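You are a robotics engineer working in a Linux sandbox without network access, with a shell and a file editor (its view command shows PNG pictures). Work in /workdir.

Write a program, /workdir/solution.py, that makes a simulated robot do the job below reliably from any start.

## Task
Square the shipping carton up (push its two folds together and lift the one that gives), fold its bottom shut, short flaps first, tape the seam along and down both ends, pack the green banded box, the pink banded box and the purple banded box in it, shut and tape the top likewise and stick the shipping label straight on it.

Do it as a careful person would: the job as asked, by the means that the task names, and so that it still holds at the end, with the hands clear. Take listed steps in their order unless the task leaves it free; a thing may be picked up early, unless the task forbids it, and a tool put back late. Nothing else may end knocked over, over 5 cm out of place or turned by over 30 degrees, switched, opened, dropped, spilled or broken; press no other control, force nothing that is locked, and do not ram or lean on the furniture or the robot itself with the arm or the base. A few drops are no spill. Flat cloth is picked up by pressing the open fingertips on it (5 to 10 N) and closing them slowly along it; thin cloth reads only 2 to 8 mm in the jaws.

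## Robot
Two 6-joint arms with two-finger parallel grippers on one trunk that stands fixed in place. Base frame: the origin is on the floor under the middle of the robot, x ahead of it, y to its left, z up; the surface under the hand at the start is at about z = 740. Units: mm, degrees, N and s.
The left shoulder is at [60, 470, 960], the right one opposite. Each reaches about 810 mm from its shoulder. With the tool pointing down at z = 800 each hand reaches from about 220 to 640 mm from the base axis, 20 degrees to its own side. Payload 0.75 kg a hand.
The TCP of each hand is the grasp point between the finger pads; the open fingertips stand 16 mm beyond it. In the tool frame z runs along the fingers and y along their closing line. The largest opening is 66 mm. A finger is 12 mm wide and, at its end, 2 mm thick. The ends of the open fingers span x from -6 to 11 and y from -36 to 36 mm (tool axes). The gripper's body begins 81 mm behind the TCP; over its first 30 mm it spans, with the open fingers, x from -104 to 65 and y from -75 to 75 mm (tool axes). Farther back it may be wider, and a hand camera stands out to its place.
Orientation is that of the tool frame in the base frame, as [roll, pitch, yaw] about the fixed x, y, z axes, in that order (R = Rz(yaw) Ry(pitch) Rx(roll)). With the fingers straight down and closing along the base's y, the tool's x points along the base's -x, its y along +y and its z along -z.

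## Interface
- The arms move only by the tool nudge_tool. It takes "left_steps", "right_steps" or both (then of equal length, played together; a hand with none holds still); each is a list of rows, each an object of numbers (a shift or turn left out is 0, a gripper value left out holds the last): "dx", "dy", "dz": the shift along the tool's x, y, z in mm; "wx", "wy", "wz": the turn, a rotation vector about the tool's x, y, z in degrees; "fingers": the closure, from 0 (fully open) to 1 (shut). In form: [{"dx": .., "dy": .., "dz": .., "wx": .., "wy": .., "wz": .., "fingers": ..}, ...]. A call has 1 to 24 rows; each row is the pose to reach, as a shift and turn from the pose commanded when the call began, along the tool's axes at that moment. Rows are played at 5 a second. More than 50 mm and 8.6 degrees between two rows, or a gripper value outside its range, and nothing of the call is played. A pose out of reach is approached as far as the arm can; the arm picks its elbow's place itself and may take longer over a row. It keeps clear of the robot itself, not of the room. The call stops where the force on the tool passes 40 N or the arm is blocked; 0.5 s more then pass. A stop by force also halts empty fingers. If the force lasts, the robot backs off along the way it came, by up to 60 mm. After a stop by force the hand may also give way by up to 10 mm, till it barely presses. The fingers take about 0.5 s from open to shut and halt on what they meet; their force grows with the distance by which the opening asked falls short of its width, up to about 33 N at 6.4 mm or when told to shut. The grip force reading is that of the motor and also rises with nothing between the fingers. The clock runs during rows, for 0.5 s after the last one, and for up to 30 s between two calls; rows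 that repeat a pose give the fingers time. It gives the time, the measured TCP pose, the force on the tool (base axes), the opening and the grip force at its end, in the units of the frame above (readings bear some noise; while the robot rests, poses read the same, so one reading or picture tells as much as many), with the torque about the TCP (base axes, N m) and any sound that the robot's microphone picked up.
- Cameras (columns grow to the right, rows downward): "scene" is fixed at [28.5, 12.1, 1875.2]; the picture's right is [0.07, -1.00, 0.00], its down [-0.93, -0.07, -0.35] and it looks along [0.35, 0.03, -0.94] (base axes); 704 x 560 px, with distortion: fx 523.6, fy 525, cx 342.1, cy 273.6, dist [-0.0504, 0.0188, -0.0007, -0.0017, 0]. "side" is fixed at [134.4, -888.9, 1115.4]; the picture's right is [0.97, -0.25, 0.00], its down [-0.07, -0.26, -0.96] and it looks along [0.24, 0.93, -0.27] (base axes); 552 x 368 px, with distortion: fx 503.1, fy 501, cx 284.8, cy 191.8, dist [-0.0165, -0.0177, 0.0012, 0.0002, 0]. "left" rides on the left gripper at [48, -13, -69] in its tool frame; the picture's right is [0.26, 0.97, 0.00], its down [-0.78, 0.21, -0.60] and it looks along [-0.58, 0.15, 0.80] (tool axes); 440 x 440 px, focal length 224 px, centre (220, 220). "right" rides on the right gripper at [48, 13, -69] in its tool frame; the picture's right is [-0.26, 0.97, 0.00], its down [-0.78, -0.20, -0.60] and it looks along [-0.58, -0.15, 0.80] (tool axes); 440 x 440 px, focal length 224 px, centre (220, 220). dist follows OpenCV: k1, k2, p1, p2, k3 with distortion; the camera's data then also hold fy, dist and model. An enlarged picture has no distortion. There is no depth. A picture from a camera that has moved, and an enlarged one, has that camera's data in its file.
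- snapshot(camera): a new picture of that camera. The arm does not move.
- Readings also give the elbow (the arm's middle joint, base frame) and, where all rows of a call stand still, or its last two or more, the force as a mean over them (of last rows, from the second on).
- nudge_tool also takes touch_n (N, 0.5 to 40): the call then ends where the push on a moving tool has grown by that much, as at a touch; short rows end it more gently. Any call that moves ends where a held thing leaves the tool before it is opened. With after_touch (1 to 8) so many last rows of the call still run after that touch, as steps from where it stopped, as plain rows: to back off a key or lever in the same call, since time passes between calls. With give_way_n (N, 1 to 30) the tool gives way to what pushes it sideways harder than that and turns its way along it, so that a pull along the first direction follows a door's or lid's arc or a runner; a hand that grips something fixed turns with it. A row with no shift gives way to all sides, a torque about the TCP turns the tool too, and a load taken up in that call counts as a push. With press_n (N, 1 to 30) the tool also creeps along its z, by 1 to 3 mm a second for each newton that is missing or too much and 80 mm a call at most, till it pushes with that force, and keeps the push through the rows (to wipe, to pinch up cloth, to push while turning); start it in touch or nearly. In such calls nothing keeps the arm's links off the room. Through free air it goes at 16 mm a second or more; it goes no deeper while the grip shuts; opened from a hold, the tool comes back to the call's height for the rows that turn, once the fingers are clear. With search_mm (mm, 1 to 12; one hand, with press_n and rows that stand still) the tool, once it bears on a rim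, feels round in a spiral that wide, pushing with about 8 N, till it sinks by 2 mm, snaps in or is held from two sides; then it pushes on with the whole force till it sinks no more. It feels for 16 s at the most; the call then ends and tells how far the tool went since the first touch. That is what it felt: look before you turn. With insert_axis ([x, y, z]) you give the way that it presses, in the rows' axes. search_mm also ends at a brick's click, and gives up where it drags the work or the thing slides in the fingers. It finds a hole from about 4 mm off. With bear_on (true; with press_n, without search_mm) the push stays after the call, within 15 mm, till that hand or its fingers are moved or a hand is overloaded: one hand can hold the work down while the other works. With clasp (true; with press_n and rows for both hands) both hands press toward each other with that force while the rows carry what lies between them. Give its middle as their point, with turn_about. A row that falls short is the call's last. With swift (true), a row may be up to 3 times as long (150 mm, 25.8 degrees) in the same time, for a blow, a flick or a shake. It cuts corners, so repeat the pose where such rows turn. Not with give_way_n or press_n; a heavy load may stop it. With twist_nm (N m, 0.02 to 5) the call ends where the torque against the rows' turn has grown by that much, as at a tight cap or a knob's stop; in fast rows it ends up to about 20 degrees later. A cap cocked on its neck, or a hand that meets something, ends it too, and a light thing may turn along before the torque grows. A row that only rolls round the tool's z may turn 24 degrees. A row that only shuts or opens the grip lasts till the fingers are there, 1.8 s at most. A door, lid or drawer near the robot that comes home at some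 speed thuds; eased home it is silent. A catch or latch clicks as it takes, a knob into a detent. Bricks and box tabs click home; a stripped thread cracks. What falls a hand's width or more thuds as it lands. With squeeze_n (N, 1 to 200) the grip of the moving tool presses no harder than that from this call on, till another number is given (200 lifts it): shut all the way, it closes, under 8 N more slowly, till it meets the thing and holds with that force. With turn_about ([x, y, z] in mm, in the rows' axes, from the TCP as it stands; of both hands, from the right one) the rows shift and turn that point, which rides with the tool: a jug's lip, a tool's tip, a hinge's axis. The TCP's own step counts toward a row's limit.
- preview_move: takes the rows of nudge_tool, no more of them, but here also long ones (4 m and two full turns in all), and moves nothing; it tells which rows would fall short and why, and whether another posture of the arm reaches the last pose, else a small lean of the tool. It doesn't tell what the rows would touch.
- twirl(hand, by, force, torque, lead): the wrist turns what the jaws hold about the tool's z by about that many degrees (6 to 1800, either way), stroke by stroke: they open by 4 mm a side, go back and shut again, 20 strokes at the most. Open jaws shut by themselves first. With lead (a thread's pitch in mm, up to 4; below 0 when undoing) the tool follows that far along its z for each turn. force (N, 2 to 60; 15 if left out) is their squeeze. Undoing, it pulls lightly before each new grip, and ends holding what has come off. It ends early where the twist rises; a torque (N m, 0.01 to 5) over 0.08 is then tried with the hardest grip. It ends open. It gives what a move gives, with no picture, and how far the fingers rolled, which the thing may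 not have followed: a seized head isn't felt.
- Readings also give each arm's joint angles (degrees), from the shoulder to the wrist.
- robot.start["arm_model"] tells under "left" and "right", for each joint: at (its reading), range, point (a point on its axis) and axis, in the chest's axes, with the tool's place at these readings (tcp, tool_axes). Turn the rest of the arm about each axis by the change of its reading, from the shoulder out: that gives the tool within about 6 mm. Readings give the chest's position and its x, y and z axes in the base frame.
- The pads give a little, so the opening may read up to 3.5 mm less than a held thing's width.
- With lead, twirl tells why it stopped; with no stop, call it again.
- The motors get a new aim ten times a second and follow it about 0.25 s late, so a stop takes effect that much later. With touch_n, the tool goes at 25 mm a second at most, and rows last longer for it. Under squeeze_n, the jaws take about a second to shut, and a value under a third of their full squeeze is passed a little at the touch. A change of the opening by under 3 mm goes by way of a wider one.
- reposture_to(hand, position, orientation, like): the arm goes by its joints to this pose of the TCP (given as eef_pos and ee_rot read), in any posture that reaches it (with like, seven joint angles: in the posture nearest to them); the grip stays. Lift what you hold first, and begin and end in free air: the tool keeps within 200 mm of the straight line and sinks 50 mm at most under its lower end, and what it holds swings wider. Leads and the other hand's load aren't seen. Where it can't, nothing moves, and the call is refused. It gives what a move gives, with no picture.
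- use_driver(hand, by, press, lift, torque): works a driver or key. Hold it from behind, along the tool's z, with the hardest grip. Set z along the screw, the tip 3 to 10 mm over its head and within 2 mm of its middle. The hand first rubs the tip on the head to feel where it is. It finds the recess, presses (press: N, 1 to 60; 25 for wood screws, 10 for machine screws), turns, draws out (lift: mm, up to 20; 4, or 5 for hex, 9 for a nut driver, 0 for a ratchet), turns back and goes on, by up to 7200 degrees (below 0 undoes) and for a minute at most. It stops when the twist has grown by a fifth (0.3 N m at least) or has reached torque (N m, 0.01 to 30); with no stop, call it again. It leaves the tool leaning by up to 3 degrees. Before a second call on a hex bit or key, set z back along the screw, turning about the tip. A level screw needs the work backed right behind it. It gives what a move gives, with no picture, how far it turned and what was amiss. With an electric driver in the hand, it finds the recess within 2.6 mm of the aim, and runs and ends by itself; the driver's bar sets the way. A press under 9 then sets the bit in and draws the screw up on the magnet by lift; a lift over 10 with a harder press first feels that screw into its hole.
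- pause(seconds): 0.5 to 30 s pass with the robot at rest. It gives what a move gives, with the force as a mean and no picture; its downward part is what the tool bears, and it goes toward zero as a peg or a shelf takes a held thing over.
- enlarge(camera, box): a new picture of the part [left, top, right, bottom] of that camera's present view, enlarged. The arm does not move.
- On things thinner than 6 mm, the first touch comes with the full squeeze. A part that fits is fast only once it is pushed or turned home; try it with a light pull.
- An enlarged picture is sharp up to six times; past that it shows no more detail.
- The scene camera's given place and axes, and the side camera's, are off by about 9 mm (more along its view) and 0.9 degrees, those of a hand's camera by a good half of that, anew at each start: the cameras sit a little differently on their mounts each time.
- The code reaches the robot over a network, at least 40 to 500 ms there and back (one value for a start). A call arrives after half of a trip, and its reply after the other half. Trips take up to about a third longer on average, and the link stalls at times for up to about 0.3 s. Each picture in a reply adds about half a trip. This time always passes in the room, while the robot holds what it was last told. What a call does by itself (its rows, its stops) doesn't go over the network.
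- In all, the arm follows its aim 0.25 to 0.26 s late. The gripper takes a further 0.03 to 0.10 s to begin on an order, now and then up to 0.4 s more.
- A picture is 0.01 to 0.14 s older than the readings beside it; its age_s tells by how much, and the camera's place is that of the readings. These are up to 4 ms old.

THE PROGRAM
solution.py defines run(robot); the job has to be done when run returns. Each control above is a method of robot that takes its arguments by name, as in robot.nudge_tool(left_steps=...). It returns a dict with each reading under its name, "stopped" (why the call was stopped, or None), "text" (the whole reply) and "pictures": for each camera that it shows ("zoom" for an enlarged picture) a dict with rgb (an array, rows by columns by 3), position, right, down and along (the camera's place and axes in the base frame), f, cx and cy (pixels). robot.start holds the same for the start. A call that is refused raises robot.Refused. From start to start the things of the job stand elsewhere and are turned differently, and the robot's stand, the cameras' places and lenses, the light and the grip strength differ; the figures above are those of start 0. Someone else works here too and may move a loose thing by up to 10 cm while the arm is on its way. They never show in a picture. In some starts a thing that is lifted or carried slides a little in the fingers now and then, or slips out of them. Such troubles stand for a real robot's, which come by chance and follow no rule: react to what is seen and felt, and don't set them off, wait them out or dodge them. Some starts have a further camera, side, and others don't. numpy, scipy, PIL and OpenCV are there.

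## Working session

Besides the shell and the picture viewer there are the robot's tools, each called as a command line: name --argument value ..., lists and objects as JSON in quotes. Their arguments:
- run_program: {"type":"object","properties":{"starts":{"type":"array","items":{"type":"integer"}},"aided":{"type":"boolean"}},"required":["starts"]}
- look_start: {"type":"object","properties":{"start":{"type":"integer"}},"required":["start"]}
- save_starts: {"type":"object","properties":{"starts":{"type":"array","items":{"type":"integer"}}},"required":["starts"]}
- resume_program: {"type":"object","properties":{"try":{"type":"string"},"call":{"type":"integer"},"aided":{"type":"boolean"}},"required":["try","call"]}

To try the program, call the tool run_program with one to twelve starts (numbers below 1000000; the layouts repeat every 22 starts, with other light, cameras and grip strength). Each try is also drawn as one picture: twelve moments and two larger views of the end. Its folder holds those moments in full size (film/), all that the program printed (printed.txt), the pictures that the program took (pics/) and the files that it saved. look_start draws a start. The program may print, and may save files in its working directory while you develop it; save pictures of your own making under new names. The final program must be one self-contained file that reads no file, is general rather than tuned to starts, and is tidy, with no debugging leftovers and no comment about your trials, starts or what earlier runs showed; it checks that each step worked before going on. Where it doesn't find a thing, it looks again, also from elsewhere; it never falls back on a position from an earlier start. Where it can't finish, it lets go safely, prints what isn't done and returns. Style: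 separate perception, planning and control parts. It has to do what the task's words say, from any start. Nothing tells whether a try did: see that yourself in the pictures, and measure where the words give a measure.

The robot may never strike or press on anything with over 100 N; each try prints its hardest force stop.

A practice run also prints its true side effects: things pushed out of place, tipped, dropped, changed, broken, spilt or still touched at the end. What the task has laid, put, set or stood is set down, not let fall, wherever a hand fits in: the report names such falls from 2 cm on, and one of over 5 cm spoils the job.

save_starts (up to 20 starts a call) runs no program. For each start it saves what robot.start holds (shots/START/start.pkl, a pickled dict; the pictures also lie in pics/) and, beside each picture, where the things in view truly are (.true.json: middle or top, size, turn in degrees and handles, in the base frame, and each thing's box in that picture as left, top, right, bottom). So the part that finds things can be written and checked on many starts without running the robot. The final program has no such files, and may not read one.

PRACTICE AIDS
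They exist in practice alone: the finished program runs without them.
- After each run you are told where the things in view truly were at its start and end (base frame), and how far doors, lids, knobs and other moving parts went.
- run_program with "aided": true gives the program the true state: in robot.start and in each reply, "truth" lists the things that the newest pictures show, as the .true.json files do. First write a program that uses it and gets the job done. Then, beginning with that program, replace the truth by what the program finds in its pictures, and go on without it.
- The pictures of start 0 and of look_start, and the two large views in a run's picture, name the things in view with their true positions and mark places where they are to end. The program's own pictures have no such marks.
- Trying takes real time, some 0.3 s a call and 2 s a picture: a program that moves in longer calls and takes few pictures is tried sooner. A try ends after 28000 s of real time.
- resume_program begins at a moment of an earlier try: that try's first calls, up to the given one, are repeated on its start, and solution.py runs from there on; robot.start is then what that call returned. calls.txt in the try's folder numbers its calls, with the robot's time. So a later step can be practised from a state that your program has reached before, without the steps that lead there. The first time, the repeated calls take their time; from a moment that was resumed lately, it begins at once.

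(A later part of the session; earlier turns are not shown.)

View /workdir/tmp/v.png

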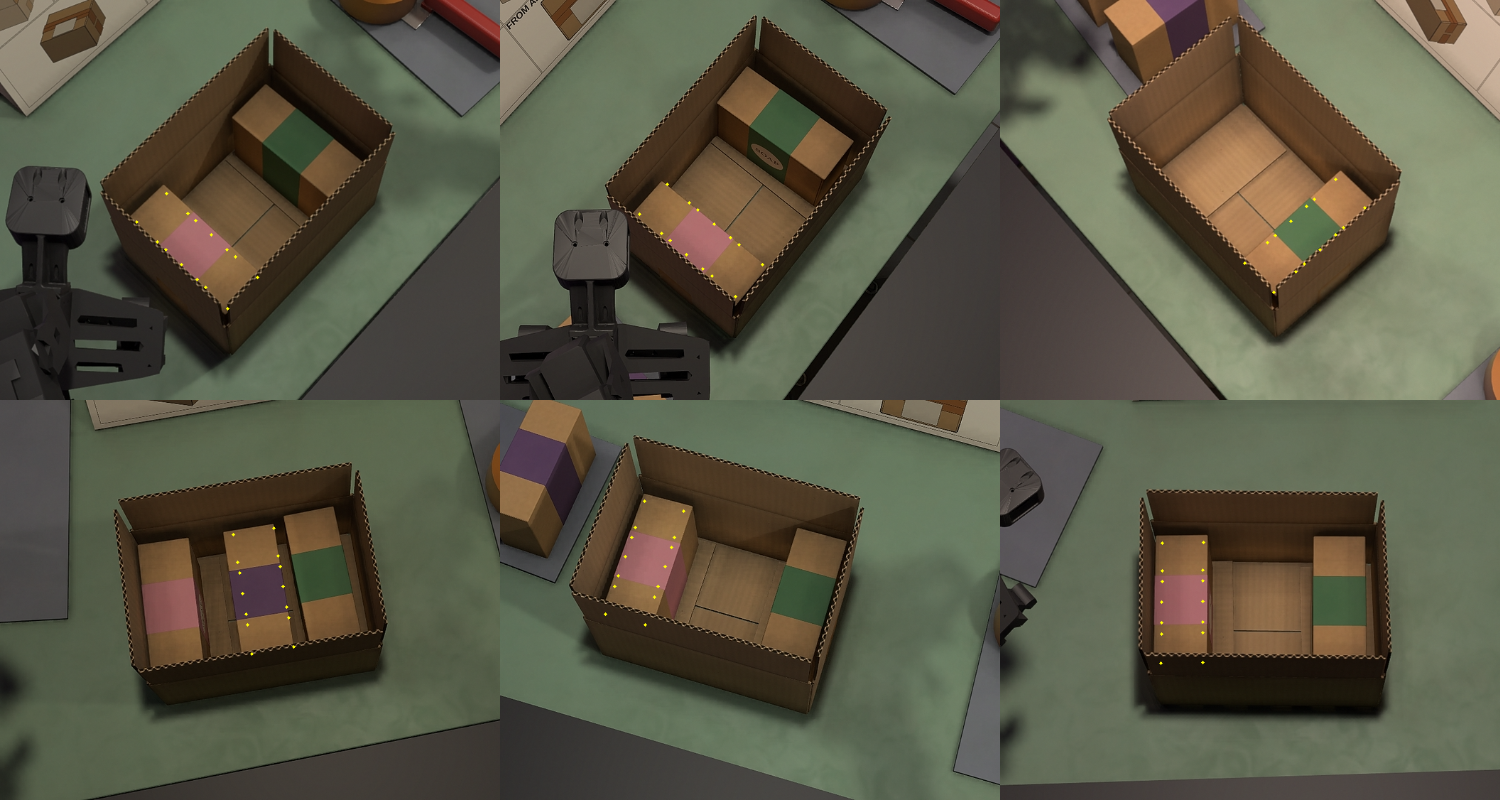

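```bash
cd /workdir && ls && cmp solution.py old/final_082.py && echo same && wc -l src/* && cat final.sh mk.sh && diff -r src old/src_082 | head -300
```

```text
dry.py
exp
final.sh
kin.py
lg.sh
lint.py
mk.sh
mm.py
mont.py
off.py
old
pics
pv.sh
runs
shots
sm.sh
solution.py
src
start0
sub.py
tmp
tr.py
same
   174 src/a_geometry.py
   119 src/b_things.py
   388 src/c_perception.py
   419 src/d_planning.py
   291 src/e_motion.py
   806 src/f_job.py
  2197 total
#!/bin/bash
cd /workdir; cat src/[a-y]_*.py | grep -v "^ *log(" > solution.py; python3 lint.py solution.py
python3 - <<'P'
import ast,re,collections
src=open('solution.py').read(); T=ast.parse(src)
words=collections.Counter(re.findall(r'\w+',src))
for n in ast.walk(T):
    if isinstance(n,(ast.FunctionDef,ast.ClassDef)) and words[n.name]<2 and not n.name.startswith('__'): print('unused def',n.name)
    if isinstance(n,ast.FunctionDef):
        st={x.id for x in ast.walk(n) if isinstance(x,ast.Name) and isinstance(x.ctx,ast.Store)}|{a.arg for a in n.args.args}
        ld={x.id for x in ast.walk(n) if isinstance(x,ast.Name) and isinstance(x.ctx,ast.Load)}
        for v in st-ld-{'_','self'}: print('unused',v,'in',n.name)
    if isinstance(n,ast.Attribute) and isinstance(n.ctx,ast.Store) and words[n.attr]<2: print('unused attr',n.attr)
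for n in T.body:
    if isinstance(n,ast.Assign):
        for x in ast.walk(n.targets[0]):
            if isinstance(x,ast.Name) and words[x.id]<2: print('unused const',x.id)
print(len(src.split('\n')),'lines; longest',max(map(len,src.split('\n'))), 'over 125:',sum(len(l)>125 for l in src.split('\n')))
print(re.findall(r'.*(?:truth|open\(|pickle|log\(\'|debug).*',src))
P
#!/bin/bash
# mk.sh "exp files" ["stages"] [run-dir-glob stage]... : several checkpoints may be embedded
cd /workdir; cat src/[a-y]_*.py exp/dbg.py $(for e in $1; do echo exp/$e.py; done) > solution.py
[ -n "$2" ] && echo "STAGES='$2'" >> solution.py
echo "RESUME=[]" >> solution.py; shift; shift
while [ -n "$1" ]; do for f in $(ls runs/$1*/ck_$2.txt); do echo "RESUME+=['$(cut -d' ' -f2 $f)']" >> solution.py; echo resume $(dirname $f) call $(cut -d' ' -f1 $f); done; shift; shift; done
python3 lint.py solution.py
diff -r src/c_perception.py old/src_082/c_perception.py
62d61
< SHADOWLESS = ANY_COLOUR - 0.2                # all colours, with brightness counting for less than hue
226,232c225,227
<     fits = []
<     for turn, drop, roll in block((0, 10, 22, 34, -10), (0, 8), (0, 6, -6)):        # it turns about the fingertips
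<         guess = (turn / 4, -roll / 4, drop - turn / 8, turn, roll)
<         fits.append(refine(view, model, guess, (15, 8, 15, 25, 10), SHADOWLESS, (10, 7, 5, 3, 2)))
<         if fits[-1].fitting > 0.94:
<             break
<     return max(fits, key=lambda seen: seen.fitting)
---
>     guesses = ((0, 0, 0, 0, 0), (0, 0, 6, 6, 0), (0, 0, 6, -6, 0), (0, 0, 10, 14, 0))
>     fits = [refine(view, model, guess, (4, 2, 8, 10, 4), ANY_COLOUR, (6, 4, 2, 1.5)) for guess in guesses]
>     return max(fits, key=lambda seen: round(seen.fitting * 12))
249a245,250
> def locate_packed_box(view, frame):
>     """Find the band of a box that should stand at this frame."""
>     guess = vec(*frame.p[:2], heading(frame.R[:, 0]))
>     return locate(view, standing_on(frame.p[2], BOX_TOP), guess, (10, 10, 3), 21, 4, ANY_COLOUR)
> 
> 
291c292
<     """How unlike the top of the box with this band (or with none) the picture is at a place, for each shift of a grid."""
---
>     """How unlike the top of the box with this band the picture is at a place, for each shift of a grid."""
296c297
<         plain = seen - np.outer(np.abs(spots[:, 0]) < BAND, BAND_TONES.get(colour, np.zeros(3)) * vividness)
---
>         plain = seen - np.outer(np.abs(spots[:, 0]) < BAND, BAND_TONES[colour] * vividness)
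325,333d325
< 
< 
< def box_stands_at(view, colour, frame):
<     """Whether this box is seen to stand about at this frame, with its band uppermost."""
<     guess = vec(*frame.p[:2], heading(frame.R[:, 0]))
<     seen = locate(view, standing_on(frame.p[2], BOX_TOP), guess, (10, 10, 3), 21, 4, ANY_COLOUR)
<     banded, plain = (unlikeness(view.tint(ANY_COLOUR), view, band, seen.numbers)[0] for band in (colour, None))
<     log('>> packed', seen.numbers - guess, '%.2f %.2f band %.2f plain %.2f' % (seen.in_sight, seen.fitting, banded, plain))
<     return seen.sure(0.3, 0.5) and banded < plain
diff -r src/f_job.py old/src_082/f_job.py
633c633,635
<         if not box_stands_at(self.eyes.scene(pose.p, 220), colour, pose @ slot_frame(SLOTS[colour], 15)):
---
>         seen = locate_packed_box(self.eyes.scene(pose.p, 220), pose @ slot_frame(SLOTS[colour], 15))
>         log('>> packed', pose.inverse() @ vec(*seen.numbers[:2], 0), '%.2f %.2f' % (seen.in_sight, seen.fitting))
>         if not seen.sure(0.3, 0.5):
```

```bash
cd /workdir && cat src/a_geometry.py src/b_things.py
```

```text
"""Squares a shipping carton up, shuts and tapes its bottom, packs three boxes, shuts and tapes the top and labels it.

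The parts, in order: geometry, the shapes of the things, perception, planning, control of the arms, and the job's steps.
"""
import re
from functools import lru_cache, partial

import cv2
import numpy as np
from scipy.optimize import least_squares
from scipy.spatial.transform import Rotation

# ---------------------------------------------------------------------------
# Geometry and kinematics (mm, degrees, base frame)
# ---------------------------------------------------------------------------
HANDS = ("left", "right")
X, Y, Z = np.eye(3)
TABLE = 740.0
TIP = 16.0                      # the fingertips beyond the TCP
UPPER_ARM = np.array([60.0, 0.0, 300.0])
FOREARM, WRIST = 300.0, 200.0
SHOULDER = {"left": np.array([60.0, 470.0, 960.0]), "right": np.array([60.0, -470.0, 960.0])}
MIRROR = {"left": -1.0, "right": 1.0}
JOINT_LOW = np.array([-175.0, -104.0, 2.0, -175.0, -105.0, -175.0])
JOINT_HIGH = np.array([175.0, 70.0, 178.0, 175.0, 126.0, 175.0])
FLANGE = np.array([[0.0, 0.0, 1.0], [0.0, 1.0, 0.0], [-1.0, 0.0, 0.0]])


class Trouble(Exception):
    """A step of the job could not be done."""


def vec(*values):
    return np.array(values, float)


def unit(v):
    return np.asarray(v, float) / np.linalg.norm(v)


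def sin(deg):
    return np.sin(np.radians(deg))


def cos(deg):
    return np.cos(np.radians(deg))


def heading(v):
    return np.degrees(np.arctan2(v[1], v[0]))


def wrap(deg, period=360.0):
    return (deg + period / 2) % period - period / 2


def apart(a, b):
    """How far two places (x, y, azimuth) differ, as the shift of a point 150 mm from their middle."""
    return np.linalg.norm(a[:2] - b[:2]) + 150 * abs(np.radians(wrap(a[2] - b[2], 180)))


def rot_x(deg):
    c, s = cos(deg), sin(deg)
    return np.array([[1, 0, 0], [0, c, -s], [0, s, c]])


def rot_y(deg):
    c, s = cos(deg), sin(deg)
    return np.array([[c, 0, s], [0, 1, 0], [-s, 0, c]])


def rot_z(deg):
    c, s = cos(deg), sin(deg)
    return np.array([[c, -s, 0], [s, c, 0], [0, 0, 1]])


def from_rotvec(deg):
    return cv2.Rodrigues(np.radians(np.asarray(deg, float)))[0]


def to_rotvec(R):
    return Rotation.from_matrix(R).as_rotvec(degrees=True)


def aim(azimuth, down, roll=0.0):
    """Tool axes with the fingers toward an azimuth and so far below level; at roll 0 they close level."""
    return rot_z(azimuth) @ rot_y(90 + down) @ rot_z(roll)


class Pose:
    """A place and three axes."""

    def __init__(self, p=(0, 0, 0), R=None):
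        self.p = np.array(p, float)
        self.R = np.eye(3) if R is None else np.array(R, float)

    def __matmul__(self, other):
        if isinstance(other, Pose):
            return Pose(self.p + self.R @ other.p, self.R @ other.R)
        return self.p + np.asarray(other, float) @ self.R.T

    def inverse(self):
        return Pose(-self.R.T @ self.p, self.R.T)

    def shifted(self, d):
        return Pose(self.p + np.asarray(d, float), self.R)

    def turned(self, R, about):
        return Pose(np.asarray(about) + R @ (self.p - about), R @ self.R)

    def toward(self, other, t):
        return Pose(self.p + (other.p - self.p) * t, self.R @ from_rotvec(to_rotvec(self.R.T @ other.R) * t))

    def gap(self, other):
        return np.linalg.norm(other.p - self.p), np.linalg.norm(to_rotvec(self.R.T @ other.R))


def tip_at(point, R, across=0.0):
    """The TCP pose that puts the fingertips (or the point `across` mm along the tool's y) on a point."""
    return Pose(np.asarray(point, float) - R @ vec(0, across, TIP), R)


def arm_points(hand, q):
    """The elbow, the wrist's centre and the tool's axes."""
    s = MIRROR[hand]
    upper = rot_z(s * q[0]) @ rot_y(q[1])
    fore = upper @ rot_y(q[2] - 90)
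    elbow = SHOULDER[hand] + upper @ UPPER_ARM
    return elbow, elbow + fore[:, 0] * FOREARM, fore @ rot_x(s * q[3]) @ rot_y(q[4]) @ rot_x(s * q[5]) @ FLANGE


def forward(hand, q):
    _, wrist, R = arm_points(hand, q)
    return Pose(wrist + WRIST * R[:, 2], R)


def flip_wrist(q):
    return q * vec(1, 1, 1, 1, -1, 1) + vec(0, 0, 0, 180, 0, 180)


def inverse(hand, pose, near=None):
    """The joint angles for a TCP pose, in the posture nearest to `near`; None beyond the arm's length."""
    w = pose.p - WRIST * pose.R[:, 2] - SHOULDER[hand]
    flat, reach, upper = np.hypot(w[0], w[1]), np.linalg.norm(w), np.linalg.norm(UPPER_ARM)
    c = (reach ** 2 + upper ** 2 - FOREARM ** 2) / (2 * reach * upper)
    if abs(c) > 1:
        return None
    rise = np.degrees(np.arctan2(w[2], flat) + np.arccos(c))
    slope = heading((flat - upper * cos(rise), w[2] - upper * sin(rise)))
    lean = 90 - rise - heading((UPPER_ARM[2], UPPER_ARM[0]))
    M = (rot_z(heading(w)) @ rot_y(-slope)).T @ pose.R @ FLANGE.T
    s = MIRROR[hand]
    q = vec(s * heading(w), lean, 90 - slope - lean, s * heading((-M[2, 0], M[1, 0])),
            np.degrees(np.arccos(np.clip(M[0, 0], -1, 1))), s * heading((M[0, 2], M[0, 1])))
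    if near is None:
        return q
    options = [near + wrap(c - near) for c in (q, flip_wrist(q))]
    return min(options, key=lambda c: np.abs(c - near).sum())


def jacobian(hand, q, point):
    """How a point that rides with the tool moves (mm) for one radian at each joint."""
    s = MIRROR[hand]
    elbow, wrist, R = arm_points(hand, q)
    level, along = rot_z(s * q[0]) @ Y, (wrist - elbow) / FOREARM
    bend = from_rotvec(along * s * q[3]) @ level
    joints = ((s * Z, SHOULDER[hand]), (level, SHOULDER[hand]), (level, elbow),
              (s * along, wrist), (bend, wrist), (s * R[:, 2], wrist))
    return np.array([np.cross(axis, point - origin) for axis, origin in joints]).T


def joint_margin(q):
    return -180.0 if q is None else min((q - JOINT_LOW).min(), (JOINT_HIGH - q).min())



# ---------------------------------------------------------------------------
# The things of the job, each as a list of convex solids (arrays of corners)
# ---------------------------------------------------------------------------
CARD = 3.5                      # thickness of the carton's board
HALF_LENGTH, HALF_WIDTH = 120.0, 82.5       # inside the walls
SHORT_HINGE, LONG_HINGE, FLAP = 60.7, 64.5, 84.0
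LID = LONG_HINGE + CARD / 2     # from the carton's middle to a shut end's outer face
FLAT_SHEAR = 2.0
OPEN, SHORTS_IN, SPRUNG, SHUT = (0, 0), (90, 0), (90, 53), (90, 90)     # folds of an end's short and long flaps
BOARDS = TABLE + 6.0            # the boards on which goods and tools stand
BOX = vec(146.0, 56.0, 108.0)
BAND = 29.0                     # half the width of a box's band
LABEL = vec(114.0, 76.0)
PINCH = 20 - LABEL[0] / 2       # where along the label, from its middle, the fingertips hold it
FEEDER_TOP = 821.0
ROLLER, NOSE = vec(137, -54, 30.5), vec(147, -54, 0)      # of the tape gun, as it lies on its board
ROLLER_RADIUS = 13.0
TITLES = {"green": "green banded box", "pink": "pink banded box", "purple": "purple banded box",
          "gun": "tape gun", "label": "label"}


def block(xs, ys, zs):
    return np.array([(x, y, z) for x in xs for y in ys for z in zs], float)


def drum(centre, radius, zs):
    return np.array([(centre[0] + radius * cos(a), centre[1] + radius * sin(a), z)
                     for a in range(0, 360, 12) for z in zs])


def level(x, y, z, azimuth):
    return Pose((x, y, z), rot_z(azimuth))


@lru_cache(maxsize=64)
def carton_solids(shear=90.0, upper=(0, 0), lower=(0, 0)):
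    """Walls and flaps about the carton's middle, x along the long walls and z through the open ends.

    `shear` is the angle between the walls; `upper` and `lower` tell how far the (short, long) flaps are folded in.
    """
    side = vec(-cos(shear), sin(shear), 0) * HALF_WIDTH
    corners = [X * HALF_LENGTH - side, X * HALF_LENGTH + side, side - X * HALF_LENGTH, -side - X * HALF_LENGTH]
    solids = []
    for k in range(4):
        a, b = corners[k], corners[(k + 1) % 4]
        half, hinge = np.linalg.norm(b - a) / 2, (SHORT_HINGE, LONG_HINGE)[k % 2]
        wall = level(*(a + b) / 2, heading(b - a) - 90)
        solids.append(wall @ block((0, CARD), (-half - CARD / 2, half + CARD / 2), (-hinge, hinge)))
        for end, folds in ((1, upper), (-1, lower)):
            flap = wall @ Pose((CARD / 2, 0, end * hinge), rot_y(-end * folds[k % 2]))
            solids.append(flap @ block((-CARD / 2, CARD / 2), (1.5 - half, half - 1.5), (0, end * FLAP)))
    return solids


def placed(pose, solids):
    return [pose @ solid for solid in solids]


class Carton:
    """A state of the carton: the folds of its upper and lower flaps, and how far its top is rolled from the robot.

    Its place on the table is given by four numbers: x, y, azimuth and shear.
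    """

    def __init__(self, upper, lower, roll=0.0):
        self.upper, self.lower, self.roll = upper, lower, roll

    def solids(self, shear):
        return np.array(carton_solids(shear, self.upper, self.lower)) @ rot_x(self.roll).T

    def pose(self, place):
        """The level frame at the carton's middle."""
        return level(place[0], place[1], TABLE - self.solids(place[3])[..., 2].min(), place[2])

    def model(self, place):
        return self.pose(place) @ self.solids(place[3])


SLEEVE = Carton(OPEN, OPEN, 90)         # as it is delivered
GUN_SOLIDS = [np.vstack([block((-152, -30), (-30.5, -10.5), (16, 42)), block((-156, -27), (-26.5, -14.5), (12, 46))]),
              drum((33, 6.5), 54, (6, 54))]
BOX_TOP = [block((-half, half), (-BOX[1] / 2, BOX[1] / 2), (BOX[2],)) for half in (BOX[0] / 2, BAND)]
LABEL_FACE = [block((-LABEL[0] / 2, LABEL[0] / 2), (-LABEL[1] / 2, LABEL[1] / 2), (0,))]


def hand_solids(width):
    """The fingers, the gripper's body and its cameras in the tool frame."""
    fingers = [np.vstack([block((-3, 12), (s * (width / 2 - 1), s * (width / 2 + 4)), (TIP + 1,)),
                          block((-30, 30), (s * (width / 2 - 1), s * (width / 2 + 42)), (-59, -70))]) for s in (1, -1)]
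    return fingers + [block((-35, 35), (-76, 76), (-81, -125)), block((35, 65), (-26, 26), (-60, -100)),
                      block((-104, -35), (-22, 22), (-96, -140))]


class Obstacle:
    """A level block, for keeping clear of it."""

    def __init__(self, pose, xs, ys, top):
        self.pose, self.low, self.high = pose, vec(xs[0], ys[0], -np.inf), vec(xs[1], ys[1], top - pose.p[2])

    def distance(self, points):
        local = (points - self.pose.p) @ self.pose.R
        beyond = np.maximum(self.low - local, local - self.high)
        return (np.linalg.norm(np.maximum(beyond, 0), axis=-1) + np.minimum(beyond.max(axis=-1), 0)).min(axis=-1)


ROBOT_PLATE = Obstacle(Pose(), (-500, 190), (-700, 700), 833)


def obstacles(things):
    """What stands round the carton's working space, from the (x, y, azimuth) of the boxes, the gun and the label."""
    frames = {name: level(x, y, 0, azimuth) for name, (x, y, azimuth) in things.items()}
    gun, label, boxes = frames.pop("gun"), frames.pop("label"), frames.values()
    return ([Obstacle(box, (-73, 73), (-28, 28), BOARDS + BOX[2]) for box in boxes]
            + [Obstacle(box, (-95, 95), (-50, 50), BOARDS) for box in boxes]
            + [Obstacle(gun @ level(33, 6.5, 0, turn), (-54, 54), (-22, 22), 804) for turn in (0, 45, 90, 135)]
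            + [Obstacle(gun, (-156, -27), (-32, -9), 792), Obstacle(label, (-160, 190), (-75, 209), BOARDS),
               ROBOT_PLATE])
```

```bash
cd /workdir && cat src/c_perception.py
```

```text
# ---------------------------------------------------------------------------
# Perception: fitting the outlines of the things to pictures
# ---------------------------------------------------------------------------
def camera_pose(picture):
    axes = np.c_[picture["right"], picture["down"], picture["along"]]
    return Pose(picture["position"], Rotation.from_matrix(axes).as_matrix())


def nudged(pose, change):
    """A pose shifted and turned in its own axes by six small numbers."""
    return pose @ Pose(change[:3], from_rotvec(change[3:6]))


class View:
    """A picture without distortion, the pose of its camera, and which of its pixels show the robot."""

    def __init__(self, picture, camera):
        self.camera, self.focal, self.centre = camera, picture["f"], vec(picture["cx"], picture["cy"]) - 0.5
        self.logs = np.log(cv2.GaussianBlur(picture["rgb"].astype(np.float32), (0, 0), 0.8) + 10)
        self.hidden = np.zeros(self.logs.shape[:2], np.uint8)

    def depth(self, points):
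        return np.maximum((points - self.camera.p) @ self.camera.R[:, 2], 10.0)

    def project(self, points):
        across = (points - self.camera.p) @ self.camera.R[:, :2]
        return self.centre + self.focal * across / self.depth(points)[..., None]

    def cover(self, solids):
        """The pixels that these solids take up."""
        mask = np.zeros_like(self.hidden)
        for solid in solids:
            hull = cv2.convexHull(np.clip(self.project(solid) * 8, -1e5, 1e5).round().astype(np.int32))
            cv2.fillConvexPoly(mask, hull, 1, shift=3)
        return mask

    def hide(self, solids, margin):
        self.hidden |= cv2.dilate(self.cover(solids), np.ones((2 * margin + 1,) * 2, np.uint8))

    def tint(self, mix):
        """The picture as a mix of the logarithms of red, green and blue, or as all three; NaN where hidden."""
        return np.where(self.hidden[..., None], np.float32(np.nan), self.logs) @ np.float32(mix)


def contrast(inner, outer, colours):
    """The step down from a thing to its background in one tint, or the size of the step in all colours."""
    return np.linalg.norm(inner - outer, axis=-1) if colours else inner - outer


def sample(image, pixels):
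    """The values at these pixels (an array with two or three axes), NaN outside the image."""
    places = np.clip(pixels, -1e4, 1e4).astype(np.float32).reshape(len(pixels), -1, 2)
    values = cv2.remap(image, places, None, cv2.INTER_LINEAR, borderValue=(np.nan,) * 4)
    return values.reshape(pixels.shape[:-1] + image.shape[2:])


BLEED = 0.5                     # pixels by which a bright thing seems larger than it is
WARM, BLUE = (1, -0.5, -0.5), (0, 0, 1)      # tints in which a thing stands out from what is round it
ANY_COLOUR = np.eye(3)
SHADOWLESS = ANY_COLOUR - 0.2                # all colours, with brightness counting for less than hue


class Outline:
    """Points along the silhouette of some solids in a view, and the edges that the picture shows near them."""

    def __init__(self, view, solids, spacing=6.0):
        self.view = view
        corners, ends, shares, start = np.vstack(solids), [], [], 0
        pixels = view.project(corners)
        for solid in solids:
            hull = start + cv2.convexHull(np.float32(pixels[start:start + len(solid)]), returnPoints=False)[:, 0]
            start += len(solid)
            for a, b in zip(hull, np.roll(hull, -1)):
                count = int(np.linalg.norm(corners[a] - corners[b]) / spacing + 0.3)
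                ends += [(a, b)] * count
                shares += list((np.arange(count) + 0.5) / max(count, 1))
        self.ends, self.shares = np.array(ends), np.array(shares)[:, None]
        along = pixels[self.ends[:, 1]] - pixels[self.ends[:, 0]]
        self.normals = along[:, ::-1] * (1, -1) / (np.linalg.norm(along, axis=1, keepdims=True) + 1e-9)
        beside = view.project(self.points(corners))[:, None] + self.normals[:, None] * vec(2, 4)[:, None]
        if np.linalg.matrix_rank(corners - corners[0], 0.1) > 2:        # a flat pattern shows its inner edges too
            self.keep(~(sample(np.float32(view.cover(solids)), beside) > 0.1).any(axis=1))
        self.total = len(self.ends)
        self.found = None

    def keep(self, chosen):
        self.ends, self.shares, self.normals = self.ends[chosen], self.shares[chosen], self.normals[chosen]

    def points(self, corners):
        return corners[self.ends[:, 0]] * (1 - self.shares) + corners[self.ends[:, 1]] * self.shares

    def seek(self, corners, image, reach):
        """Look `reach` mm to both sides of each point for the step down from the thing to its background."""
        points = self.points(corners)
        pixels, scale = self.view.project(points), self.view.focal / self.view.depth(points)
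        offsets = np.linspace(-1, 1, 61) * np.maximum(reach * scale, 2.0)[:, None]
        half = np.maximum(1.3, offsets[:, 1:2] - offsets[:, :1])
        inner, outer = (sample(image, pixels[:, None] + self.normals[:, None] * (offsets + s)[..., None])
                        for s in (-half, half))
        steps = contrast(inner, outer, image.ndim == 3)
        visible = np.isfinite(steps[:, 30])
        steps = np.nan_to_num(steps) * (1 - 0.25 * (reach > 5) * abs(np.linspace(-1, 1, 61)))
        best, rows = steps.argmax(axis=1), np.arange(len(points))
        self.visible = visible.sum()
        good = (visible | (reach > 5)) & (steps[rows, best] > 0.1) & (best > 0) & (best < 60)
        self.found = (pixels + self.normals * (offsets[rows, best][:, None] - BLEED * (image.ndim == 2)))[good]
        self.scale = scale[good]
        self.keep(good)
        return self

    def misfit(self, corners):
        """How far (mm) the points lie outside the edges that were found."""
        return ((self.view.project(self.points(corners)) - self.found) * self.normals).sum(axis=1) / self.scale


def robust_fit(misfit, guess, prior, spread, tolerance):
    """The numbers near `prior` that make most of the misfits smaller than the tolerance."""
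    def cost(x):
        errors = misfit(x)
        return np.r_[errors / np.sqrt(1 + (errors / tolerance) ** 2) / 3.0, (x - prior) / spread]
    return least_squares(cost, guess, max_nfev=8).x


class Sighting:
    """A fitted thing: its numbers, the share of its outline that was in sight and the share of that which fits."""

    def __init__(self, numbers, in_sight, fitting):
        self.numbers, self.in_sight, self.fitting = numbers, in_sight, fitting

    def sure(self, in_sight=0.45, fitting=0.55):
        return self.in_sight >= in_sight and self.fitting >= fitting


def refine(view, model, guess, spread, tint=WARM, reaches=(14, 7, 4, 3)):
    """Fit model(numbers) -> solids to the view, from a guess that is about as close as the first reach."""
    image, numbers = view.tint(tint), np.array(guess, float)
    for reach in reaches:
        solids = model(numbers)
        outline = Outline(view, solids).seek(np.vstack(solids), image, reach)
        if len(outline.ends) < 8:
            return Sighting(numbers, 0.0, 0.0)
        numbers = robust_fit(lambda x: outline.misfit(np.vstack(model(x))), numbers, guess, spread, reach / 3)
    close = np.abs(outline.misfit(np.vstack(model(numbers)))) < 2.0
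    return Sighting(numbers, outline.visible / outline.total, close.sum() / outline.visible)


def search(view, model, guess, shift, turn, tint=WARM, step=7.0, turn_step=4.0):
    """The best of the model's places (its numbers begin with x, y and azimuth) on a grid round a guess."""
    image = cv2.GaussianBlur(view.tint(tint), (0, 0), 1.0)
    offsets = np.arange(-(shift // step), shift // step + 1) * step
    grid = block(offsets, offsets, (0,))
    best = (-np.inf, None)
    for angle in np.arange(-(turn // turn_step), turn // turn_step + 1) * turn_step:
        numbers = np.array(guess, float)
        numbers[2] += angle
        solids = model(numbers)
        outline = Outline(view, solids, 12.0)
        points = outline.points(np.vstack(solids))
        pixels = view.project(points + grid[:, None])
        across = outline.normals * (0.8 * step * view.focal / view.depth(points))[:, None]
        steps = contrast(sample(image, pixels - across), sample(image, pixels + across), image.ndim == 3)
        scores = np.nan_to_num(np.tanh(steps / 0.4), nan=0.2).mean(axis=1)
        if scores.max() > best[0]:
            numbers[:2] += grid[scores.argmax(), :2]
            best = (scores.max(), numbers)
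    return best[1]


def locate(view, model, guess, spread, shift, turn, tint=WARM):
    """Find a thing that lies within `shift` mm and `turn` degrees of a guess."""
    return refine(view, model, search(view, model, guess, shift, turn, tint), spread, tint)


def flat_carton(numbers):
    return SLEEVE.model((*numbers, FLAT_SHEAR))


def locate_flat(view, guess, shift, turn):
    """Find the flat carton with a camera that is not calibrated yet: a fourth number tells how much nearer it seems."""
    toward = unit(view.camera.p - vec(*guess[:2], TABLE))
    return locate(view, lambda x: flat_carton(x[:3]) + toward * x[3], (*guess[:3], 0), (30, 30, 5, 20), shift, turn)


def confirm_carton(view, carton, place):
    """Fit the carton, of which much may be hidden, near a place that was measured just before."""
    return locate(view, carton.model, place, (20, 20, 8, 0.3), 21, 4)


def locate_carton(view, carton, guess, shift, turn):
    """Find the carton; while none of its flaps is folded its shear may be far from the guess too."""
    shears = [guess[3]]
    if carton.upper == carton.lower == OPEN and guess[3] > 20:
        shears += [guess[3] + change for change in (-9, -18, 9, 18)]
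    if carton is SLEEVE and shift > 50:
        shears += [FLAT_SHEAR, 20, 35, 50, 65]
    best = None
    for shear in shears:
        seen = locate(view, carton.model, (*guess[:3], shear), (20, 20, 8, 8), shift, turn)
        if best is None or seen.fitting > best.fitting:
            best = seen
        if best.fitting > 0.93:
            break
    return best


def standing_on(height, solids):
    """The model of a thing that stands level; its numbers are x, y, azimuth and, if given, how much higher it seems."""
    return lambda numbers: placed(level(numbers[0], numbers[1], height + sum(numbers[3:]), numbers[2]), solids)


gun_model, box_model = standing_on(BOARDS, GUN_SOLIDS), standing_on(BOARDS, BOX_TOP)
label_model = standing_on(FEEDER_TOP, LABEL_FACE)


def slid(grip, numbers):
    """A grip (the TCP in a thing's frame) after the thing has slid along x and z and turned between the pads."""
    return Pose(grip.p + numbers[:3], rot_x(numbers[4]) @ rot_y(numbers[3]) @ grip.R)


def locate_held_box(view, tool, grip):
    """Measure how the box sits in the fingers; the numbers are those of `slid`."""
    def model(numbers):
        return placed(tool @ slid(grip, numbers).inverse(), BOX_TOP)
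    fits = []
    for turn, drop, roll in block((0, 10, 22, 34, -10), (0, 8), (0, 6, -6)):        # it turns about the fingertips
        guess = (turn / 4, -roll / 4, drop - turn / 8, turn, roll)
        fits.append(refine(view, model, guess, (15, 8, 15, 25, 10), SHADOWLESS, (10, 7, 5, 3, 2)))
        if fits[-1].fitting > 0.94:
            break
    return max(fits, key=lambda seen: seen.fitting)


def locate_held_gun(view, frame):
    """Measure how the gun stands against this frame; the numbers are a shift and a rotation vector in it."""
    def model(numbers):
        return placed(nudged(frame, numbers), GUN_SOLIDS)

    def fit(guess):
        warm = refine(view, model, guess, spread, WARM, (14, 7, 4))
        fine = refine(view, model, warm.numbers, spread, ANY_COLOUR, (3,))
        return Sighting(fine.numbers, fine.in_sight, (warm.fitting + fine.fitting) / 2)
    spread, slides = (8, 3, 10, 0.5, 4, 1.5), block((0, 16, 32, -16), (0, 16, -16), (0, 10, -10))
    fits = [fit((along, 0, aside, 0, turn, 0)) for along, aside, turn in sorted(slides, key=np.linalg.norm)]
    best = max(seen.fitting for seen in fits)
    return fit(next(seen.numbers for seen in fits if seen.fitting > best - 0.04))


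def tape_tones(view, track, stations):
    """By how much the hue on a track (the x axis of a frame) differs from the card's beside it; NaN where unseen."""
    logs, patch = view.tint(ANY_COLOUR), block(range(-4, 5, 2), (-2, 0, 2), (0,))

    def hues(y):
        seen = sample(logs, view.project(track @ (block(stations, (y,), (0,))[:, None] + patch))).mean(axis=1)
        return seen - seen.mean(axis=1, keepdims=True)
    steps = [hues(side * 14) - hues(side * 34) for side in (1, -1)]
    tones = np.linalg.norm(np.fmin(*steps) + np.fmax(*steps), axis=1) / 2       # one side will do if the other is hidden
    log('>> tones', (tones * 1000).round())
    return tones


def bare_on_lid(view, pose):
    """Whether a stretch of the seam is seen to lack tape."""
    return (tape_tones(view, pose.shifted(Z * LID), range(-110, 111, 20)) < 0.027).any()


def bare_on_end(view, pose, side):
    """Whether the tape is seen not to run unbroken down this end."""
    return (tape_tones(view, pose @ Pose(X * side * (HALF_LENGTH + CARD), rot_y(-90)), (18, 36, 55)) < 0.07).any()


def locate_held_label(view, frame):
    """Measure how the label hangs from the fingers, against the frame in which it should lie between them.

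    The numbers tell how far it is off along and across, how far it is turned, and how far its free end droops.
    """
    def model(numbers):
        label = frame @ Pose(X * PINCH) @ level(*numbers[:2], 0, numbers[2]) @ Pose(X * -PINCH)
        bend, sides = -LABEL[0] / 6, (-LABEL[1] / 2, LABEL[1] / 2)
        return [label @ block((-LABEL[0] / 2, bend), sides, (0,)),
                label @ Pose(X * bend, rot_y(numbers[3])) @ block((0, LABEL[0] / 2 - bend), sides, (0,))]
    return locate(view, model, (0, 0, 0, 15), (10, 10, 10, 4), 0, 24, BLUE)


# How a band's logarithms of red, green and blue differ from those of the brown beside it
BAND_TONES = {"green": vec(-0.78, -0.18, -0.15), "pink": vec(0.1, -0.05, 0.37), "purple": vec(-0.56, -0.59, 0.09)}


def unlikeness(logs, view, colour, place, grid=np.zeros((1, 3))):
    """How unlike the top of the box with this band (or with none) the picture is at a place, for each shift of a grid."""
    spots = block((-67, -35, -23, 0, 23, 35, 67), (-22, 22), (0,))
    seen = sample(logs, view.project(level(*place[:2], BOARDS + BOX[2], place[2]) @ spots + grid[:, None]))
    costs = []
    for vividness in (1.0, 1.6):                                        # cameras differ in it
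        plain = seen - np.outer(np.abs(spots[:, 0]) < BAND, BAND_TONES.get(colour, np.zeros(3)) * vividness)
        brown = np.nansum(plain, axis=1) / np.maximum(np.isfinite(plain).sum(axis=1), 1)
        errors = plain - brown[:, None]
        errors -= 0.7 * errors.mean(axis=2, keepdims=True)              # shadows count for little
        costs.append(np.nan_to_num(np.linalg.norm(errors, axis=2) / vividness, nan=0.15).mean(axis=1)
                     + np.maximum(0.4 - brown @ WARM, 0))
    return np.minimum(*costs)


def spot_box(view, colour, near, shift):
    """Search a wide stretch of a view for the box with this band."""
    offsets = np.arange(-shift, shift + 1, 5.0)
    grid, logs, angles = block(offsets, offsets, (0,)), view.tint(ANY_COLOUR), range(0, 180, 6)
    costs = np.array([unlikeness(logs, view, colour, (*near[:2], angle), grid) for angle in angles])
    turn, spot = np.unravel_index(costs.argmin(), costs.shape)
    guess = vec(*near[:2] + grid[spot, :2], angles[turn])
    log('>>     unlike %s %.2f' % (colour, costs.min()))
    if costs.min() > 0.22 or min(BAND_TONES, key=lambda other: unlikeness(logs, view, other, guess)[0]) != colour:
        return Sighting(guess, 0.0, 0.0)
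    return refine(view, box_model, guess, (10, 10, 5), ANY_COLOUR, (6, 4, 3))


def locate_box(view, colour, guess, shift, turn):
    """Measure a box from close by. Shadows and the band's edges can pass for its ends, so its colours decide."""
    first = locate(view, box_model, (*guess, 0), (10, 10, 3, 6), shift / 2, turn / 3, ANY_COLOUR).numbers
    fits = [refine(view, box_model, first + np.r_[rot_z(first[2]) @ X * along, 0], (10, 10, 3, 6), ANY_COLOUR, (7, 4, 3))
            for along in range(-44, 45, 11)]
    logs = view.tint(ANY_COLOUR)
    return max(fits, key=lambda seen: seen.fitting - 3 * unlikeness(logs, view, colour, seen.numbers)[0])


def box_stands_at(view, colour, frame):
    """Whether this box is seen to stand about at this frame, with its band uppermost."""
    guess = vec(*frame.p[:2], heading(frame.R[:, 0]))
    seen = locate(view, standing_on(frame.p[2], BOX_TOP), guess, (10, 10, 3), 21, 4, ANY_COLOUR)
    banded, plain = (unlikeness(view.tint(ANY_COLOUR), view, band, seen.numbers)[0] for band in (colour, None))
    log('>> packed', seen.numbers - guess, '%.2f %.2f band %.2f plain %.2f' % (seen.in_sight, seen.fitting, banded, plain))
    return seen.sure(0.3, 0.5) and banded < plain


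def locate_thing(view, name, guess, shift, turn):
    """Find the gun, the label or the box with a band of this colour within `shift` mm and `turn` degrees of a guess."""
    if name in BAND_TONES:
        seen = locate_box(view, name, guess, shift, turn) if shift < BOX[1] else spot_box(view, name, guess, shift)
    else:
        model, tint = (gun_model, WARM) if name == "gun" else (label_model, BLUE)
        seen = locate(view, model, (*guess, 0), (20, 20, 5, 3), shift, turn, tint)
    return Sighting(seen.numbers[:3], seen.in_sight, seen.fitting)


class HandShot:
    """A hand camera's view, with the joint readings and the camera's stated mount."""

    def __init__(self, hand, view, angles, mount):
        self.hand, self.view, self.angles, self.mount = hand, view, angles, mount


def calibrate(scene, shots, carton):
    """How the arms and cameras differ from their stated build, from views of the flat carton, whose place is fitted too.

    Gives the carton's numbers, the scene camera's error, each hand's (base, joint offsets, mount error)
    and the share of the outlines that fits.
    """
    stated = scene.camera
    first = {"left": 9, "right": 27}
    prior = np.r_[carton, np.zeros(42)]
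    arm_spread = [4.0] * 3 + [0.25] * 3 + [0.5] * 3 + [2.0] * 3 + [4.0] * 3 + [0.4] * 3
    spread = np.r_[30, 30, 3, 6, 6, 10, [0.6] * 3, arm_spread * 2]
    views = [scene] + [shot.view for shot in shots]
    images = [view.tint(WARM) for view in views]

    def errors(x):
        return {h: (nudged(Pose(SHOULDER[h]), x[k:k + 6]) @ Pose(-SHOULDER[h]), x[k + 6:k + 12], x[k + 12:k + 18])
                for h, k in first.items()}

    def arrange(x):
        scene.camera, arms = nudged(stated, x[3:9]), errors(x)
        for shot in shots:
            base, offset, mount = arms[shot.hand]
            shot.view.camera = nudged(base @ forward(shot.hand, shot.angles + offset) @ shot.mount, mount)
        return flat_carton(x[:3])

    def misfit(x):
        corners = np.vstack(arrange(x))
        return np.concatenate([outline.misfit(corners) for outline in outlines])

    numbers = prior
    for reach in (50, 35, 20, 10, 5, 4):
        solids = arrange(numbers)
        outlines = [Outline(view, solids).seek(np.vstack(solids), image, reach) for view, image in zip(views, images)]
        numbers = robust_fit(misfit, numbers, prior, spread, reach / 2.5)
    fitting = (np.abs(misfit(numbers)) < 2.5).sum() / sum(outline.visible for outline in outlines)
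    return numbers[:3], numbers[3:9], errors(numbers), fitting
```

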